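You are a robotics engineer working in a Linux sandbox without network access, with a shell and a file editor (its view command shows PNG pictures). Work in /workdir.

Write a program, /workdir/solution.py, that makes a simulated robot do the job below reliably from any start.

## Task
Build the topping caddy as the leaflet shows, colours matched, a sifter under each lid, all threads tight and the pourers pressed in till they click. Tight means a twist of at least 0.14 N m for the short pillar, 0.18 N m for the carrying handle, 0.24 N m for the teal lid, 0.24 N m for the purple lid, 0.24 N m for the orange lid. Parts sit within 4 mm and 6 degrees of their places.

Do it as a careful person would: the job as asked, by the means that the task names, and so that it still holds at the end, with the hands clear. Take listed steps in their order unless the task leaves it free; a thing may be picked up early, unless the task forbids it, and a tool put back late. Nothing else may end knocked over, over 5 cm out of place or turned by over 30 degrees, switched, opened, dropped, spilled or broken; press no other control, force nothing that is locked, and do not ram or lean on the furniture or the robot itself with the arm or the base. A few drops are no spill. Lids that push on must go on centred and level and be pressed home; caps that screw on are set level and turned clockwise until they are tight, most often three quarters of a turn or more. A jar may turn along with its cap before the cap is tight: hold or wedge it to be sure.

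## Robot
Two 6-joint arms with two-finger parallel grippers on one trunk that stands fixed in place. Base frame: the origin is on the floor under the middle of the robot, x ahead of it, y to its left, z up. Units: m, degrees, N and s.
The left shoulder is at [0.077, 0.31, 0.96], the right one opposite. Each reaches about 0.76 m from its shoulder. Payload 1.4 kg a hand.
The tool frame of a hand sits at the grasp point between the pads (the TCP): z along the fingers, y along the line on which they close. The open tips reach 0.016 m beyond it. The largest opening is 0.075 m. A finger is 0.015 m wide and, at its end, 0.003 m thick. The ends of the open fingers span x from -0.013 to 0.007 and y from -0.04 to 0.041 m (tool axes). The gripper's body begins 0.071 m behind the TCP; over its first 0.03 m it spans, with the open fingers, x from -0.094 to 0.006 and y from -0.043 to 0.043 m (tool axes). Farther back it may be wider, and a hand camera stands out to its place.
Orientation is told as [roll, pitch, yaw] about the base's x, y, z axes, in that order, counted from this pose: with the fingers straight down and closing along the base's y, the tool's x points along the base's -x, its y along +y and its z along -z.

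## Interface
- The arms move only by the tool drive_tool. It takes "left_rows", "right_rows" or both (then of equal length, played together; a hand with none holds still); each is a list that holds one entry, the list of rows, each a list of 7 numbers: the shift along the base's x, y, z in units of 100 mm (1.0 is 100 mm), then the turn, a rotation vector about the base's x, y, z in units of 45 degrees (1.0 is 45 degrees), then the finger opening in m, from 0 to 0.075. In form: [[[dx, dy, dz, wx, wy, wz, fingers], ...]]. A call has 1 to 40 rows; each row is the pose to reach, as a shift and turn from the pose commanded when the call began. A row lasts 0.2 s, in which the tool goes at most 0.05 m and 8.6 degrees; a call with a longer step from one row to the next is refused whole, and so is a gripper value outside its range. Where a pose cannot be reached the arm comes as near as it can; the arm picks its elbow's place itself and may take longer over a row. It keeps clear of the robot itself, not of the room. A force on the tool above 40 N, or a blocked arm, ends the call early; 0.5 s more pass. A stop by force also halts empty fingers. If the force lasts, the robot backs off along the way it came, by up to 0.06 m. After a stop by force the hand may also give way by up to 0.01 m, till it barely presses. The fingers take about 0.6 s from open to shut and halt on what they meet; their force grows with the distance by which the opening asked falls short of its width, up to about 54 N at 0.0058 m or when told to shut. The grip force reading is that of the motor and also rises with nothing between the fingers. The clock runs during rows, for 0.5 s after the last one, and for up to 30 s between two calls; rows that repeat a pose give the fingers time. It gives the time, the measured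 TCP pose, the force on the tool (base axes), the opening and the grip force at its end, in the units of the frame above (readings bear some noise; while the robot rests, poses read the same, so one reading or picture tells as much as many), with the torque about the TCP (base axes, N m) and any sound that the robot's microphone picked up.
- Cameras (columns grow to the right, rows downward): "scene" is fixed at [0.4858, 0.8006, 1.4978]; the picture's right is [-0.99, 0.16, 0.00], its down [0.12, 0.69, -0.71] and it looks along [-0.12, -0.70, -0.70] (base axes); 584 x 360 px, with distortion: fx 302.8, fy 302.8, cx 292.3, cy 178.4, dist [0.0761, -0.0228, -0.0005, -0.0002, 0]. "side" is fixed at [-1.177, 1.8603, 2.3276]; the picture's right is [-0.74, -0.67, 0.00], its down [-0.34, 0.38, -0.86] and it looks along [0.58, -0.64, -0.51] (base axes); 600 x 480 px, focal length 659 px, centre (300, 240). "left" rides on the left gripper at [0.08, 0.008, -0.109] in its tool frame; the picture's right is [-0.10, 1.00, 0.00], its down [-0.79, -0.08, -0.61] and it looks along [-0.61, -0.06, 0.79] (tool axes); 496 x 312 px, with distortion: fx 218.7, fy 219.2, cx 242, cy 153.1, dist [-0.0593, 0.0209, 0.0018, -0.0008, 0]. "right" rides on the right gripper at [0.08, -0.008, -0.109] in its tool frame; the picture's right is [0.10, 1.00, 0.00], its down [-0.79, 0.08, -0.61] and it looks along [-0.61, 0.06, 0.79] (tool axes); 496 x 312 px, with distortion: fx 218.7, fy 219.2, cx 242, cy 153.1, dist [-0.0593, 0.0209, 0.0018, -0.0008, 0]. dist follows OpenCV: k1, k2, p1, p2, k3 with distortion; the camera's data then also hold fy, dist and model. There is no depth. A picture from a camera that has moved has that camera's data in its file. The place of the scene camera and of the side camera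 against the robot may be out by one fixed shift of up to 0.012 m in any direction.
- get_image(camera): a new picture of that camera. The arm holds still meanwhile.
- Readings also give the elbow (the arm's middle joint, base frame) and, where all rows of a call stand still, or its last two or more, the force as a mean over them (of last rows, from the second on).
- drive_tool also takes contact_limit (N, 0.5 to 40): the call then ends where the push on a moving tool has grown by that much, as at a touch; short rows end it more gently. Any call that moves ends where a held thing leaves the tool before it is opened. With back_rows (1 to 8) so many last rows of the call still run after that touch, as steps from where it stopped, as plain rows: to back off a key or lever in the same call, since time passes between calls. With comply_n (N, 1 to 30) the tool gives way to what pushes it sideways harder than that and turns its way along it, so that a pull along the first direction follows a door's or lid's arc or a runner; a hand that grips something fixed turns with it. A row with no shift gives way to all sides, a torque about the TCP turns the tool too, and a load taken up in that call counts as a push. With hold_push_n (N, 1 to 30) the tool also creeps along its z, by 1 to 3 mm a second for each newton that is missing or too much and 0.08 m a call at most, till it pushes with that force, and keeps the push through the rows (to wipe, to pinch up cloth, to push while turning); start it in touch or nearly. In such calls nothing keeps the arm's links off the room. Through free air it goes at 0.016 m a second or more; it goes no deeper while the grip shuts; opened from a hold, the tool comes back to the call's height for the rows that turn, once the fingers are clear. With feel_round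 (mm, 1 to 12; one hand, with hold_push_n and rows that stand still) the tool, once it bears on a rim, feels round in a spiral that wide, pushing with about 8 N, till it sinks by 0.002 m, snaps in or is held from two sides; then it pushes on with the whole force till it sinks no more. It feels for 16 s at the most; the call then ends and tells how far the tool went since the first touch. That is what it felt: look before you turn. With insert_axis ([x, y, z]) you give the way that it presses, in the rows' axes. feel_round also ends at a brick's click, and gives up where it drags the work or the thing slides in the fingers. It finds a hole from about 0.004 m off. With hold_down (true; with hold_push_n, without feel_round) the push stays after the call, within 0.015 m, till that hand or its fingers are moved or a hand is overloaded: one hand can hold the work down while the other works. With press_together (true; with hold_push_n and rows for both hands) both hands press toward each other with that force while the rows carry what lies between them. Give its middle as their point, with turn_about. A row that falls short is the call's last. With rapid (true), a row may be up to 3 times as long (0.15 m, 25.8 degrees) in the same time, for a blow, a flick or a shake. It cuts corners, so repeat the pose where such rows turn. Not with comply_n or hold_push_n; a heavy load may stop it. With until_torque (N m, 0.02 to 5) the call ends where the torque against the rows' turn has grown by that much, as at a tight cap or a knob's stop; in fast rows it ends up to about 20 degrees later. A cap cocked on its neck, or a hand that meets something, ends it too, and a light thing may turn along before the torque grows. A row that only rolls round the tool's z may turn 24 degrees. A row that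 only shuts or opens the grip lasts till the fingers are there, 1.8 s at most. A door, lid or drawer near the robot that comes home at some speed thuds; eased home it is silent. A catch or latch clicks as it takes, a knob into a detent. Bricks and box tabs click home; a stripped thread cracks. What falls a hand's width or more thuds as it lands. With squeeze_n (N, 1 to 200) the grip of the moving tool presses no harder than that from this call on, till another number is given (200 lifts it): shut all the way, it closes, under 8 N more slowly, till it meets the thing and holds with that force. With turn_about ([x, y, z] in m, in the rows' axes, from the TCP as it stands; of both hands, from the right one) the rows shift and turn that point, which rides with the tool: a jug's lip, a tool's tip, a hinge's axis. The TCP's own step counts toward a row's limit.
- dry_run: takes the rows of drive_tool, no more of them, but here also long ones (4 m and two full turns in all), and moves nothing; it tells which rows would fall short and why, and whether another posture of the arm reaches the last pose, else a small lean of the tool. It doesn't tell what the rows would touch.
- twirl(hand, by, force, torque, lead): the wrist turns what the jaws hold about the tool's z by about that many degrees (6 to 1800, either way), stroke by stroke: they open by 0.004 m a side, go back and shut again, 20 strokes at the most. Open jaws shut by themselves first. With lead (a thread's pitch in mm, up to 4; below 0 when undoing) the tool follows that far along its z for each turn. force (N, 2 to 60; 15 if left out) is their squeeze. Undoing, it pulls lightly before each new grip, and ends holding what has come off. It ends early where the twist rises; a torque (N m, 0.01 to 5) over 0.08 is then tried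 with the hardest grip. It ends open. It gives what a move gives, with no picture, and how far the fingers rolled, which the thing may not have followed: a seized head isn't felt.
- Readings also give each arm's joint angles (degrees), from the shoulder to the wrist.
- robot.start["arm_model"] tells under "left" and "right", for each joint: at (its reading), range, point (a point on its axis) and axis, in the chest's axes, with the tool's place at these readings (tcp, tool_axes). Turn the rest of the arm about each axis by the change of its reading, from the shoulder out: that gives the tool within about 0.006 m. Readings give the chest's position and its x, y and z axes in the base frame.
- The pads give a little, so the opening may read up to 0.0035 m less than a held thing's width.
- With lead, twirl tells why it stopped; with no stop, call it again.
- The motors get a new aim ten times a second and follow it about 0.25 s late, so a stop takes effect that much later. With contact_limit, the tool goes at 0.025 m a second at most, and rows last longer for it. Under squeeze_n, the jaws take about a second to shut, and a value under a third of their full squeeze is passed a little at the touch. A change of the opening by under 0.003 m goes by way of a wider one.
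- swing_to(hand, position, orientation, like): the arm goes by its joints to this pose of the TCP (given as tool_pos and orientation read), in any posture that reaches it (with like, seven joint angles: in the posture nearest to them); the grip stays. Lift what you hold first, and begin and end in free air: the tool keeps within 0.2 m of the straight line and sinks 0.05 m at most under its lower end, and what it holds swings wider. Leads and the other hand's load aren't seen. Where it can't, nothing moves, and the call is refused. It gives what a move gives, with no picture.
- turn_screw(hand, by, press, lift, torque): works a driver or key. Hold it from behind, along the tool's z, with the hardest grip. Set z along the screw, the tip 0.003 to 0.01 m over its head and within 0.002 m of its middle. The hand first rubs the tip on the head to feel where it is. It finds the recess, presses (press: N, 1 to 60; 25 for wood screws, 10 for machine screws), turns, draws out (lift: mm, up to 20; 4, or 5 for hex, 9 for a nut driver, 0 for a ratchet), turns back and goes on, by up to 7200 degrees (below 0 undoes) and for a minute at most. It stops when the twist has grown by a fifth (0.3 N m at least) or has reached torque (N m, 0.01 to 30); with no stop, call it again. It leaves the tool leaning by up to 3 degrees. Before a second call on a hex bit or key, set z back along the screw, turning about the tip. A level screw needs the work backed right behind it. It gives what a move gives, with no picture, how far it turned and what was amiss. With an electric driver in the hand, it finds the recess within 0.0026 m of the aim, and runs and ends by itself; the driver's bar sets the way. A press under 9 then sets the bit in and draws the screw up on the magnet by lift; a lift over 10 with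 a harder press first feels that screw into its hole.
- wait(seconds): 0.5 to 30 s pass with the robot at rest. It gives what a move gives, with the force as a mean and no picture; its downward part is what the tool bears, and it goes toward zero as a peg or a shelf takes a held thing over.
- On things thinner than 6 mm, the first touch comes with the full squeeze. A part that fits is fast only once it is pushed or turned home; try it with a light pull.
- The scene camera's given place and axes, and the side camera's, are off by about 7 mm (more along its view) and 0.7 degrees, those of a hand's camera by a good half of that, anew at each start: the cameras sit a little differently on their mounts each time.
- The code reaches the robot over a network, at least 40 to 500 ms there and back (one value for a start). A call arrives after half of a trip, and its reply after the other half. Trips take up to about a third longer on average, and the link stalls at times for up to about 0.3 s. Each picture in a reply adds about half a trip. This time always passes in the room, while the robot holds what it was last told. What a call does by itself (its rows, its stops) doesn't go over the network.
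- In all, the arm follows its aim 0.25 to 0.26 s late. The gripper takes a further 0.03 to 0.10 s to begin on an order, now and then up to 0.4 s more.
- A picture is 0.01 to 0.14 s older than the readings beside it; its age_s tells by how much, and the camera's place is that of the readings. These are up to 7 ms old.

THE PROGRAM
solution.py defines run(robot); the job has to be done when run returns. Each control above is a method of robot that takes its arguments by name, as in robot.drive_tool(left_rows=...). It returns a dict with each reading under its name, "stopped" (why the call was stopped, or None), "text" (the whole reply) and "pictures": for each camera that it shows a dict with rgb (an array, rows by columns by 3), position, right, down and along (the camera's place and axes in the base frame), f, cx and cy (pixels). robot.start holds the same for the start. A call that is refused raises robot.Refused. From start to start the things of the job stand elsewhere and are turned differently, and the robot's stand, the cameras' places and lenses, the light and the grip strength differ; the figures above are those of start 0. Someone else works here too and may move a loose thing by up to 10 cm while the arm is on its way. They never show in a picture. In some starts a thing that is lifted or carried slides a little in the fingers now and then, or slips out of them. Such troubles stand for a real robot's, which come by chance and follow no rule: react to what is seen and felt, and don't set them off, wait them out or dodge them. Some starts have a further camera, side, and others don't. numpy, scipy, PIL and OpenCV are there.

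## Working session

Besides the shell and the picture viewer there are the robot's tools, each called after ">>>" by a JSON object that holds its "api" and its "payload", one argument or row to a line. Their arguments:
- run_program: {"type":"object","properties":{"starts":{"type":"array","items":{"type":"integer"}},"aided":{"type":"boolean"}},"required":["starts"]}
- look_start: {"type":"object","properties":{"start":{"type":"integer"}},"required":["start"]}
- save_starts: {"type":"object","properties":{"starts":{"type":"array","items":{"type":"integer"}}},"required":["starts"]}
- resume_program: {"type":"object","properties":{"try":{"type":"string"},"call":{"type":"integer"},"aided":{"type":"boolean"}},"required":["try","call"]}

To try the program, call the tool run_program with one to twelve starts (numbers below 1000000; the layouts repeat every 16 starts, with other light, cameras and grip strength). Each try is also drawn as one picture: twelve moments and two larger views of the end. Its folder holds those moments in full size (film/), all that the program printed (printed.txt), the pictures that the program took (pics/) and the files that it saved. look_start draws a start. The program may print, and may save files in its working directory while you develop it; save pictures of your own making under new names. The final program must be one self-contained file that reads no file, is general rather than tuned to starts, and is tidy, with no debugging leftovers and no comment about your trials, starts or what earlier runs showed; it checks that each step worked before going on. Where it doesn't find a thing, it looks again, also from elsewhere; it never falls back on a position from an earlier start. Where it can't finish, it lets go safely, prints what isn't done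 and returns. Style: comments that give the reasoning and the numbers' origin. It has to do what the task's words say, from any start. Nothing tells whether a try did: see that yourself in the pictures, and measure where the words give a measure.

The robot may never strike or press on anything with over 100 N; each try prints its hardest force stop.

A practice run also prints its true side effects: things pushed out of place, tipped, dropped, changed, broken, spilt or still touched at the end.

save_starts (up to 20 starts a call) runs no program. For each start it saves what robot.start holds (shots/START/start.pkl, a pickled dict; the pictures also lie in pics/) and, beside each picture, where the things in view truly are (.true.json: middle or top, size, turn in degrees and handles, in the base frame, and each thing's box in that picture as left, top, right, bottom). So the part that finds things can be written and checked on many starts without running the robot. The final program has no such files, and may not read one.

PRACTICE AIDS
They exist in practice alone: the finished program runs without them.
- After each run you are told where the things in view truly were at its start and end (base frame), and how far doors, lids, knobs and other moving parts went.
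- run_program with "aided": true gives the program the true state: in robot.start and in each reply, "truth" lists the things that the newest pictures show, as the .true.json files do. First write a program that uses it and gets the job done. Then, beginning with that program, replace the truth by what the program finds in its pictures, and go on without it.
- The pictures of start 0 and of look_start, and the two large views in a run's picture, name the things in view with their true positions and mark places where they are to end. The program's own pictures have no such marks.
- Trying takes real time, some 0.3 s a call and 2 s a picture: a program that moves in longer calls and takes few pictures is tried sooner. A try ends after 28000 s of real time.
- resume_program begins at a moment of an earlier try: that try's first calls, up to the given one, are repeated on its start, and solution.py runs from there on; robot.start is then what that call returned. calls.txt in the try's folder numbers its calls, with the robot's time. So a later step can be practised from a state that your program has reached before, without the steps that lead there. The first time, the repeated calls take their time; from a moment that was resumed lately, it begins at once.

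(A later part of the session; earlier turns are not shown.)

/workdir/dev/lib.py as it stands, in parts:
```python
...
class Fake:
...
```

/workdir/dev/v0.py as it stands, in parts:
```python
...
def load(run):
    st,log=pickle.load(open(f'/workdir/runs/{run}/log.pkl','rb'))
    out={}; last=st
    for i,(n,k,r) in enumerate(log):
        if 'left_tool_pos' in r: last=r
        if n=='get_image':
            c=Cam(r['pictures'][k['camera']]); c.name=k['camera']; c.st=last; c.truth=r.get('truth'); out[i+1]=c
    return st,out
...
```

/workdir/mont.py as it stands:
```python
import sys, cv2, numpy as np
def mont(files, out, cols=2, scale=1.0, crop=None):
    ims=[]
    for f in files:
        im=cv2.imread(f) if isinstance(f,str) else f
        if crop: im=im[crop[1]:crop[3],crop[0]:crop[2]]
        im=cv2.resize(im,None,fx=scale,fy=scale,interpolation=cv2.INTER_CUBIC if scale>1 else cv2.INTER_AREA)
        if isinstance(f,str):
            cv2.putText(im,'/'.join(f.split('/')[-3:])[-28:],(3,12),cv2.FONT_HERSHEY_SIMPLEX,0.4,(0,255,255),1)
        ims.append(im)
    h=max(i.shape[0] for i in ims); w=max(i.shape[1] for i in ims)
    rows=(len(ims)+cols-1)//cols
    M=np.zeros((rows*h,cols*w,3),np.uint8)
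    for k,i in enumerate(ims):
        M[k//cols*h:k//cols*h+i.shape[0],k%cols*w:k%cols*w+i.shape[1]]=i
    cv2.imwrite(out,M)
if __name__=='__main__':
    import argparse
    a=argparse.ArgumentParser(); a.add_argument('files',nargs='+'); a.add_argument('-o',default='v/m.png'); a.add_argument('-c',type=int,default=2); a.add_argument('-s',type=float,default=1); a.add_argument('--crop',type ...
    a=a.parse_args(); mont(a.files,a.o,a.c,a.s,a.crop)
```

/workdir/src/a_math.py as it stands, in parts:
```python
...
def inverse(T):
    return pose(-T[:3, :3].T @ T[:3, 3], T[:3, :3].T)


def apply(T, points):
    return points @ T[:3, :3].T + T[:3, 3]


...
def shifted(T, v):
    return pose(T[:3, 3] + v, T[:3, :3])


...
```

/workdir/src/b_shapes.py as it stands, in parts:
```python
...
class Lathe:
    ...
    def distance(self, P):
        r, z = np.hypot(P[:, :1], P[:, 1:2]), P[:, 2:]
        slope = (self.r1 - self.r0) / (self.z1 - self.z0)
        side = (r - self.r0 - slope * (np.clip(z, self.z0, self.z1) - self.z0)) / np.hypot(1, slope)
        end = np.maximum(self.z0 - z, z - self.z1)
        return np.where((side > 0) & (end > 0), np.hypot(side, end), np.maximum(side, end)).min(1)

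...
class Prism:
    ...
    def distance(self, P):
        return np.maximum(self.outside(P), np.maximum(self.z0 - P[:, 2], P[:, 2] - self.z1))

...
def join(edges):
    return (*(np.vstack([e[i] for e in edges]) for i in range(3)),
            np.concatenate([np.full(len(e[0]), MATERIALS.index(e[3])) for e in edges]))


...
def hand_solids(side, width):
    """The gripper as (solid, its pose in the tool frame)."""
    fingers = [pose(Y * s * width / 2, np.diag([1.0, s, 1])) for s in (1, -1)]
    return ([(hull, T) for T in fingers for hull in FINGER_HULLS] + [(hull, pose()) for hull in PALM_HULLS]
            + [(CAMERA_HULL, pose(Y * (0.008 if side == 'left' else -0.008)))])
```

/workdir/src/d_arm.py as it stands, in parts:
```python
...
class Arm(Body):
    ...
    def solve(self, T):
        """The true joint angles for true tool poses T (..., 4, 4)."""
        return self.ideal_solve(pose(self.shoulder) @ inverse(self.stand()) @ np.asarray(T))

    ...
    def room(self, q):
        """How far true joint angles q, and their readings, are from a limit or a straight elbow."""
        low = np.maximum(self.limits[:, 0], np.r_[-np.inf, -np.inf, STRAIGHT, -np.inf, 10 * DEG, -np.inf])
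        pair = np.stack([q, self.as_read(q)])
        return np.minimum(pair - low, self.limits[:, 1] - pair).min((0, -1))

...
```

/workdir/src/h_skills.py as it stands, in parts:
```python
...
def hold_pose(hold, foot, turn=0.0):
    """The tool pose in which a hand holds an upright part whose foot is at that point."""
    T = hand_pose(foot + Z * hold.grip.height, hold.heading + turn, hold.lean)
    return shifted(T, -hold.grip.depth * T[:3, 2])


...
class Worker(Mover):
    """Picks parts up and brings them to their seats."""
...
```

```bash
cd /workdir; cat dev/dv.py dev/lib.py dev/rec.py dev/mk.py dev/x1.py dev/x2.py dev/x3.py dev/x4.py dev/scan.py dev/ed.py dev/ov.py dev/w1.py
```

```text
# helpers for experiments
import os,glob
U=np.repeat([MM,DEG],3)
def ckpt(b,name):
    r=b.robot; n=b.__dict__.pop('note',None); b.robot=None
    t=[x[2]['time_s'] for x in r.log if 'time_s' in x[2]]
    pickle.dump(b,open(f'ck_{name}.pkl','wb')); b.robot=r
    if n: b.note=n
    print(f'## checkpoint {name} call {len(r.log)} t={t[-1] if t else 0}')
def restore(r,run,name,cls):
    b=pickle.load(open(glob.glob(f'/workdir/runs/{run}*/ck_{name}.pkl')[0],'rb')); b.robot=r; b.__class__=cls
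    for a in b.arms: a.read(r.start)
    b.base.shape,b.plate.shape,b.pillar.shape,b.handle.shape,b.rack.shape=BASE,PLATE,PILLAR,HANDLE,RACK
    for s in b.sifters: s.shape=SIFTER
    for d,f in ((b.cruets,cruet_shape),(b.pourers,pourer_shape),(b.shakers,shaker_shape),(b.lids,lid_shape)):
        for c in d: d[c].shape=f(c)
    return b
def tru(b,p,label=''):
    c=compare(p,getattr(b.robot,'latest',[]))
    print(' ',label,p.name,*(('belief-truth',c[0].round(1),'truth',c[1]['centre'],c[1]['yaw'],c[1]['tilt'],'belief yaw %.0f tilt %.1f'%(yaw_of(p.world())/DEG,tilt_of(p.world())/DEG)) if c else ['no truth']))
def last(b): return [x[2] for x in b.robot.log if 'time_s' in x[2]][-1]
def show(*Ss):
    for i,l in enumerate(LEANS): print('%3.0f'%(l/DEG),*[''.join('.' if v<=0 else str(min(9,int(v*10))) for v in S[i]) for S in Ss])
def tr(b,p):
    if isinstance(p,str): t=[t for t in b.robot.latest if t['name']==p]; t=t[0] if t else None
    else: c=compare(p,getattr(b.robot,'latest',[])); t=c and c[1]
    return '%s %s %s'%((np.array(t['centre'])*1e3).round().astype(int),t['yaw'],t['tilt']) if t else '?'
def st(b,arm,label='',*names):
    r=last(b)
    extra=[l[:110] for l in r['text'].split('\n') if l.split(':')[0].split('_')[0] not in('left','right','time','chest position','chest axes') and 'joints allow' not in l]
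    print(' ',label,'z %.1f h %.1f'%((arm.world()[2,3]-TABLE)/MM,heading_of(arm.world())/DEG),'F',r[arm.side+'_wrist_force'],r[arm.side+'_ft_torque'],'w',r[arm.side+'_grip_width'],r[arm.side+'_gripper_force'],*[tr(b,n) for n in names],extra or '')
def verbose(b,parts,more=()):
    def note(what,*a):
        if what=='measure' and a[1] in parts and a[2].shown: f=a[2]; print('    see',a[0].camera.parent.side[0],a[1].name,'%d/%d'%(f.matched,f.shown),'s %.1f'%f.surprise(),(f.nudge/U).round(1))
        if what=='plan': print('plan',a[0].name,'%.2f'%a[1],a[2].arm.side,'h %.0f lean %.0f head %.0f -> %.0f'%(a[2].grip.height/MM,a[2].lean/DEG,a[2].heading/DEG,a[3].heading/DEG))
        if what=='twist': print('    twist',a[2],'%.1f'%(heading_of(a[0].world())/DEG),tr(b,a[1]),*[tr(b,m) for m in more])
        if what=='stroke': print('    stroke %.0f'%(heading_of(a[0].world())/DEG),last(b)[a[0].side+'_ft_torque'][2],'STOP' if last(b)['stopped'] else '',tr(b,a[1]),*[tr(b,m) for m in more])
        if what=='doubt': print('    doubt %.2f at %.0f'%(a[0]/MM,a[1]/DEG))
        if what=='lowered': print('    lowered',(a[2].offset(a[1])/MM).round(1),tr(b,a[1]),tr(b,a[2].parent))
    b.note=note
def weigh(b,arm):
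    f=np.mean([b.call('wait',seconds=.5)[arm.side+'_wrist_force'] for _ in range(1)],0); print('  force',f,'sag',(arm.sag/DEG).round(2))
def job(b,part,seat,more=()):
    verbose(b,[part],more); take,give=b.plan(part,seat); b.pick(take,part); weigh(b,take.arm); b.insert(give,part,seat); return give
def done(b,hold,part,seat):
    print('left',b.leave(hold,part,seat),(seat.offset(part)/MM).round(1),tr(b,part),tr(b,seat.parent),tr(b,b.base)); b.park(hold.arm)
def watch(b):
    """saves an overlay for each look"""
    os.makedirs('ov',exist_ok=True); old=b.note
    def note(what,*a):
        old(what,*a)
        if what=='look':
            pic=b.robot.log[-1][2]['pictures'][a[0].camera.parent.side]
            cv2.imwrite('ov/%03d.jpg'%len(b.robot.log),drawall(b,a[0],pic))
    b.note=note
def job(b,part,seat,more=()):
    verbose(b,[part],more); watch(b); take,give=b.plan(part,seat); b.pick(take,part); weigh(b,take.arm); b.insert(give,part,seat); return give
import glob,sys,pickle
for _f in sorted(glob.glob('/workdir/src/*.py')): exec(compile(open(_f).read(),_f,'exec'))
np.set_printoptions(suppress=True,linewidth=220,precision=3)
def overlay(pic,items,scale=2,crop=None,flip=True):
    im=cv2.resize(pic['rgb'][...,::-1],None,fx=scale,fy=scale,interpolation=cv2.INTER_CUBIC)
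    for uv,col in items:
        for q in uv:
            if np.abs(q).max()<2000: cv2.circle(im,tuple((((q+.5)*scale-.5)*16).astype(int).tolist()),16,col,-1,cv2.LINE_AA,4)
    if crop: im=im[crop[1]*scale:crop[3]*scale,crop[0]*scale:crop[2]*scale]
    return cv2.rotate(im,cv2.ROTATE_180) if flip else im
sys.path.insert(0,'/workdir')
from mont import mont
def truth_of(start):
    import json
    out=[]
    for f in sorted(glob.glob(f'/workdir/shots/{start%16}/pics/*.true.json')):
        for t in json.load(open(f))['things']:
            if not any(t['name']==o['name'] and np.allclose(t['centre'],o['centre'],atol=.003) for o in out): out.append(t)
    return out
TN={'base':'caddy base','plate':'guard plate','pillar':'short pillar','handle':'carrying handle'}
def compare(p,truth):
    n=TN.get(p.name,'sifter insert' if 'sifter' in p.name else p.name)
    c=[t for t in truth if t['name']==n]
    if not c: return None
    t=min(c,key=lambda t:length(np.array(t['centre'])-p.middle()))
    return (p.middle()-t['centre'])*1e3,t
def drawall(b,view,pic,scale=2,crop=None):
    items=[]
    for p in b.things():
        if p is b.rack: continue
        o=view.outline(p.shape.edges,p.world(),[s for k,g in b.screens(view.camera.parent).items() if k is not p for s in g])
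        items.append((o[0],(0,255,0)))
    return overlay(pic,items,scale,crop)
def loadrun(run):
    f=glob.glob(f'/workdir/runs/{run}*/log.pkl')[0]
    return pickle.load(open(f,'rb'))
def alltruth(st,log):
    out=[]
    for r in [st]+[x[2] for x in log]:
        for t in r.get('truth') or []:
            if not any(t['name']==o['name'] and np.allclose(t['centre'],o['centre'],atol=.003) for o in out): out.append(t)
    return out
class Fake:
    def get_image(s,camera): return s.next
def relook(run,note):
    st,log=loadrun(run); r=Fake(); r.start=st; b=Bench(r); b.note=lambda *a:note(b,*a)
    for i,(n,k,rep) in enumerate(log):
        if 'left_tool_pos' in rep:
            for a in b.arms: a.read(rep)
        if n=='get_image':
            r.next=rep; b.i=i; b.pic=rep['pictures'][k['camera']]; b.look(b.left if k['camera']=='left' else b.right)
    return b,alltruth(st,log)
exec(compile(open('/workdir/dev/dv.py').read(),'dv.py','exec'))
# development wrapper: records all calls, so that a try can be replayed offline
import pickle,time,copy
class Recorder:
    def __init__(s,robot): s._r=robot; s.start=robot.start; s.Refused=robot.Refused; s.log=[]; s.truth={}; s.take(robot.start)
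    def take(s,r):
        if r.get('truth') is not None:
            s.latest=r['truth']
    def __getattr__(s,name):
        if name.startswith('_') or name=='latest': raise AttributeError(name)
        f=getattr(s._r,name)
        def g(**k):
            r=f(**k); s.log.append((name,k,r)); s.take(r); return r
        return g
    def save(s): pickle.dump((s.start,s.log),open('log.pkl','wb'))
# usage: mk.py experiment.py   -> solution.py runs dev/<experiment> on top of src
import sys
open('/workdir/solution.py','w').write(f'''import sys; sys.path.insert(0,'/workdir/dev')
import lib, rec, traceback
exec(compile(open('/workdir/dev/{sys.argv[1]}').read(),'{sys.argv[1]}','exec'),lib.__dict__)
def run(robot):
    r=rec.Recorder(robot)
    try: lib.experiment(r)
    except Exception: traceback.print_exc(file=sys.stdout)
    finally: r.save()
''')
def experiment(r):
    import time
    b=Mover(r); t0=time.process_time()
    for arm in b.arms: b.park(arm)
    for arm in b.arms:
        c=np.array([0.5,0.05,0.76])
        todo=[(c,.33,0,55),(c,.26,35,50),(c,.26,-35,65),(c,.2,0,35),(c,.24,60,50),(c,.24,-60,45)]
        for x,y in ([(.40,.22),(.42,.42),(.6,.36)] if arm is b.left else [(.42,-.12),(.40,-.3),(.54,-.22),(.68,-.12),(.68,-.3)]):
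            todo+=[(np.array([x,y,.77]),.27,h,e) for h,e in((-25,60),(25,42))]
        for p,far,h,e in todo:
            try: seen=b.look_at(arm,p,far,h*DEG,e*DEG)
            except Trouble as x: print(x)
        print(arm.side,[p.name for p in b.missing()],'cpu',time.process_time()-t0)
        b.park(arm)
    # close views, now that all is known
    for arm,ps in((b.left,[b.plate,*b.shakers.values(),*b.sifters,b.base]),(b.right,[b.pillar,b.handle,*b.pourers.values(),*b.cruets.values(),*b.lids.values(),b.base])):
        for i,p in enumerate(ps):
            if p.known:
                try: b.look_at(arm,p.middle(),.16+p.shape.height/3,(-20,0,20)[i%3]*DEG,(30,50)[i%2]*DEG,ignore=[p])
                except Trouble as x: print(x)
        b.park(arm)
    print('cpu',time.process_time()-t0)
    for a in b.arms: print(a.errors/DEG)
def experiment(r):
    b=Mover(r); arm=b.left; np.set_printoptions(precision=2,floatmode='fixed',linewidth=250)
    b.park(arm)
    P=np.array([.44,.1,.93]); T=hand_pose(P,arm.bearing(P),40*DEG); b.travel(arm,T)
    z=arm.joints.copy(); c=arm.ideal_solve(arm.command); print('e',(c-z)/DEG)
    for i in range(3):
        b.send(arm,[arm.command]*3); print('still',(arm.joints-z)/DEG)
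    for j in (0,1,3):
        z=arm.joints.copy(); out=[]; print('joint',j+1,'e',(c-z)[j]/DEG)
        for s in [1]*14+[-1]*14:
            c[j]+=s*.08*DEG; b.send(arm,arm.ideal_chain(c[None])[0]); out.append((arm.joints-z)/DEG)
        for row in np.array(out).T:
            if np.abs(row).max()>.04: print(row)
            else: print('-')
    # smooth ramps, all joints
    for n in (10,):
        out=[]
        for s in [1]*8+[-1]*8:
            c1=c+s*1.0*DEG; b.send(arm,arm.ideal_chain(c+ease(n)[:,None]*(c1-c))[0]); c=c1; out.append((c-arm.joints)/DEG)
        print('ramp',n); print(np.array(out).T)
def experiment(r):
    b=restore(r,'022_start0','sifter',Worker)
    part=cr=b.cruets['yellow']; seat=Seat(b.base,np.r_[POCKETS['yellow'],11]*MM,0,43*MM,0,0)
    done(b,job(b,part,seat),part,seat); ckpt(b,'cruet')
    part=b.pourers['yellow']; seat=Seat(cr,Z*120.3*MM,10*MM,14*MM,0,0)
    give=job(b,part,seat); arm=give.arm; ckpt(b,'pourer'); T0=arm.world()
    for f in (2,4,6,8,10,12,14,17,20):
        rep=b.drive(arm,arm.solve([arm.world()]*3),wrench=np.r_[0,0,-f,0,0,0]); st(b,arm,'push %d'%f,part,cr)
        if 'click' in rep['text']: print({k:v for k,v in rep.items() if 'click' in str(v) and k!='text'}); break
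    done(b,give,part,seat); ckpt(b,'pressed')
def experiment(r):
    b=restore(r,'009_start0','survey',Worker); arm=b.right
    c=b.base.world()[:3,3]
    def peek(label):
        v=b.snap(arm); cov=np.diag(spread(4,4,1,1)**2); f=v.fit(BASE.edges,b.base.world(),cov,[s for o,g in v.screens.items() if o is not b.base for s in g])
        print(label,'%d/%d'%(f.matched,f.shown),(f.nudge/U).round(2),(arm.joints/DEG).round(1))
    for q3,turn in((28,40),(45,40),(65,40),(28,0),(60,0),(35,-30)):
        Ts=np.array([hand_pose(c+Z*.068,arm.bearing(c)+turn*DEG,l*DEG) for l in range(60)]); lean=np.abs(arm.as_read(arm.solve(Ts))[:,2]/DEG-q3).argmin(); T=Ts[lean]
        b.travel(arm,hand_pose([.42,-.1,.88],.4,.4)); b.travel(arm,T); print(lean,turn)
        peek(' 0'); peek(' 1'); b.call('wait',seconds=2); peek(' 2')
        b.glide(arm,shifted(T,-Z*.012),.02); peek(' down'); b.glide(arm,T,.02); peek(' up')
from lib import *
import sys,time
s0=pickle.load(open('/workdir/shots/0/start.pkl','rb')); r=Fake(); r.start=s0; b=Worker(r)
for p in b.parts: p.known=True; p.local=pose([3,3,.74])
def at(p,parent,xyz): p.parent=parent; p.local=pose(np.array(xyz)*MM)
def away(p): p.parent=None; p.local=pose([3,3,.74])
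def row(S): return ''.join('.' if v<=0 else str(min(9,int(v*10))) for v in S)
def scan(x,y,yaw):
    for p in b.parts: away(p)
    b.base.local=upright([x,y,TABLE],yaw*DEG); at(b.plate,b.base,(0,0,50.3)); at(b.handle,b.base,(0,0,72.3)); out=[]
    def test(arm,p,parent,xyz,rise,g=0,run=False):
        foot=apply(parent.world(),np.array(xyz)*MM); S=b.holds_at(arm,GRIPS[p.shape.kind][g],p,foot,rise,parent)
        out.append(row([strokes(s).max()/(150*DEG) for s in S]) if run else row(S.max(1))); at(p,parent,xyz)
    for c in ('red','green','yellow'): test(b.right,b.cruets[c],b.base,(*POCKETS[c],11),.058,1)
    for c in ('red','green','yellow'): test(b.right,b.pourers[c],b.cruets[c],(0,0,121),.029)
    if 'all' in sys.argv:
        for c in ('purple','orange','teal'): test(b.left,b.shakers[c],b.base,(*POCKETS[c],11),.058)
        for c,s in zip(('purple','orange','teal'),b.sifters): test(b.left,s,b.shakers[c],(0,0,79.4),.023)
        for c in ('purple','teal','orange'): test(b.right,b.lids[c],b.shakers[c],(0,0,81),.06,run=True)
    print('%.2f %5.2f %4d'%(x,y,yaw),*out,flush=True)
for a in sys.argv[1:]:
    if a!='all':
        for x,y,yaw in product(*[map(float,v.split(',')) for v in a.split('/')]): scan(x,y,yaw)
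class Ed:
    def __init__(s,f): s.f='/workdir/src/'+f; s.s=open(s.f).read()
    def rep(s,a,b):
        assert a in s.s,('missing',a)
        s.s=s.s.replace(a,b); s.save(); return s
    def cut(s,a,b,new):
        i=s.s.index(a); j=s.s.index(b,i+1) if b else len(s.s); s.s=s.s[:i]+new+s.s[j:]; s.save(); return s
    def save(s): open(s.f,'w').write(s.s)
import cv2,sys,glob,numpy as np
# ov.py RUN i[:x0,y0,x1,y1] ...   (crop in the flipped 2x picture)
run=glob.glob(f'/workdir/runs/{sys.argv[1]}*')[0]; ims=[]
for a in sys.argv[2:]:
    i,*c=a.split(':'); im=cv2.imread(f'{run}/ov/{int(i):03d}.jpg'); x0,y0,x1,y1=map(int,c[0].split(',')) if c else (236,150,756,624)
    im=cv2.resize(im[y0:y1,x0:x1],(520,474)); cv2.putText(im,i,(4,14),0,.5,(0,0,255)); ims.append(im)
while len(ims)%3: ims.append(ims[0]*0)
cv2.imwrite('/workdir/v/a.png',np.vstack([np.hstack(ims[i:i+3]) for i in range(0,len(ims),3)]))
import cv2,sys,glob,numpy as np
run=glob.glob(f'/workdir/runs/{sys.argv[1]}*')[0]; fs=sorted(glob.glob(run+'/pics/*.png'),key=lambda f:int(f.split('/')[-1].split('_')[0]))
ims=[]
for i in sys.argv[2:]:
    f=fs[int(i)]; im=cv2.rotate(cv2.imread(f),cv2.ROTATE_180); cv2.putText(im,i+' '+f.split('/')[-1],(4,14),0,.45,(0,0,255)); ims.append(im)
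n=3 if len(ims)>4 else 2
while len(ims)%n: ims.append(ims[0]*0)
m=np.vstack([np.hstack(ims[i:i+n]) for i in range(0,len(ims),n)])
if n==2: m=cv2.resize(m,None,fx=1.5,fy=1.5,interpolation=cv2.INTER_CUBIC)
cv2.imwrite('/workdir/v/a.png',m)
```

```bash
cd /workdir/dev; cat > two.py <<'E'
from lib import *
s0=pickle.load(open('/workdir/shots/0/start.pkl','rb')); r=Fake(); r.start=s0; b=Worker(r)
def gap(TR,TL):
    g=1
    A=[(s,TR@T) for s,T in hand_solids('right',.066)]; B=[(s,TL@T) for s,T in hand_solids('left',.05)]
    PA=np.vstack([apply(T,s.skin) for s,T in A])
    return min(s.distance(apply(inverse(T),PA)).min() for s,T in B)
foot=np.zeros(3)
for hL,lL in((22,75),(22,82),(22,90),(30,82)):
  for lR in (30,45,60):
    TL=hold_pose(Hold(None,Grip(hL*MM,4*MM,.046),lL*DEG,0),foot)
    print(hL,lL,lR,*['%3.0f'%(gap(hold_pose(Hold(None,GRIPS['lid'][0],lR*DEG,h*DEG),foot+Z*.08),TL)/MM) for h in range(60,181,15)], 'lowest %.0f'%(min(apply(TL@T,s.skin)[:,2].min() for s,T in hand_solids('left',.05))/MM))
H=np.arange(-180,181,10)
print(' '*20,''.join('|' if h%90==0 else ' ' for h in H))
for x,y in product((.33,.38,.43),(0,.1,.18,.25)):
    f=np.array([x,y,TABLE+.12]); o=[]
    for arm,grip,lean,up in((b.right,GRIPS['lid'][0],45,.08),(b.left,Grip(.022,.004,.046),82,0)):
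        T=np.array([hold_pose(Hold(arm,grip,lean*DEG,h*DEG),f+Z*up) for h in H])
        T2=np.array([shifted(t,-.05*t[:3,2]) for t in T])
        rm=np.minimum(arm.room(arm.solve(T)),arm.room(arm.solve(T2)) if arm is b.left else 9)/DEG
        o.append(''.join('.' if v<=0 else str(min(9,int(v))) for v in rm))
    print('%.2f %.2f'%(x,y),' '*10,*o)
E
python3 two.py; grep -a -m3 -n "heard" ../runs/027*/calls.txt ../runs/027*/printed.txt | cut -c1-300
```

```text
22 75 30 -10 -11 -10  -7  -5  -3  -1   2  10 lowest -52
22 75 45 -12 -12 -13  -7  -4  -1  -1   5  12 lowest -52
22 75 60 -12 -13 -13  -7  -4  -1   0   5  14 lowest -52
22 82 30  -3  -3  -1   0   3   4   5   9  14 lowest -67
22 82 45 -10  -9  -5  -2   3   4   6  14  22 lowest -67
22 82 60 -13  -9  -8  -2   3   5   7  14  23 lowest -67
22 90 30   6   7   5  10  11  10  13  13  27 lowest -82
22 90 45   0   3   2   9  11  12  17  24  32 lowest -82
22 90 60  -2  -1  -1   9  10  12  18  24  32 lowest -82
30 82 30  -9  -8  -3  -3   1   2   4   8  12 lowest -59
30 82 45 -11  -8  -5  -3   2   4   5  12  21 lowest -59
30 82 60 -12  -8  -8  -4   2   4   5  12  20 lowest -59
                     |        |        |        |        |
0.33 0.00            ..............099999999999999998..... ........09982.169996.................
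0.33 0.10            ................5999999999999998..... ..........16.....097.................
0.33 0.18            ...................99999999999....... ............1......26................
0.33 0.25            ......................499991......... .....................4...............
0.38 0.00            ..............29999999999999999...... .........799854799996................
0.38 0.10            .................99999999999996...... ..........1982...4997................
0.38 0.18            ...................2999999997........ ............53.....496...............
0.38 0.25            ..................................... .............12.....096..............
0.43 0.00            ..............0999999999999999....... .........599999999997................
0.43 0.10            .................699999999999........ ..........199942389996...............
0.43 0.18            .....................999996.......... ............8970..49996..............
0.43 0.25            ..................................... .............694...17996.............
../runs/027_start0/printed.txt:25:  push 2 z 164.6 h 30.3 F [-0.4, 0.1, 0.9] [0.01, 0.02, -0.01] w 0.0243 54.4 [539 -19 904] -71.0 3 [542 -17 820] -131.0 3 ['heard: snap']
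```

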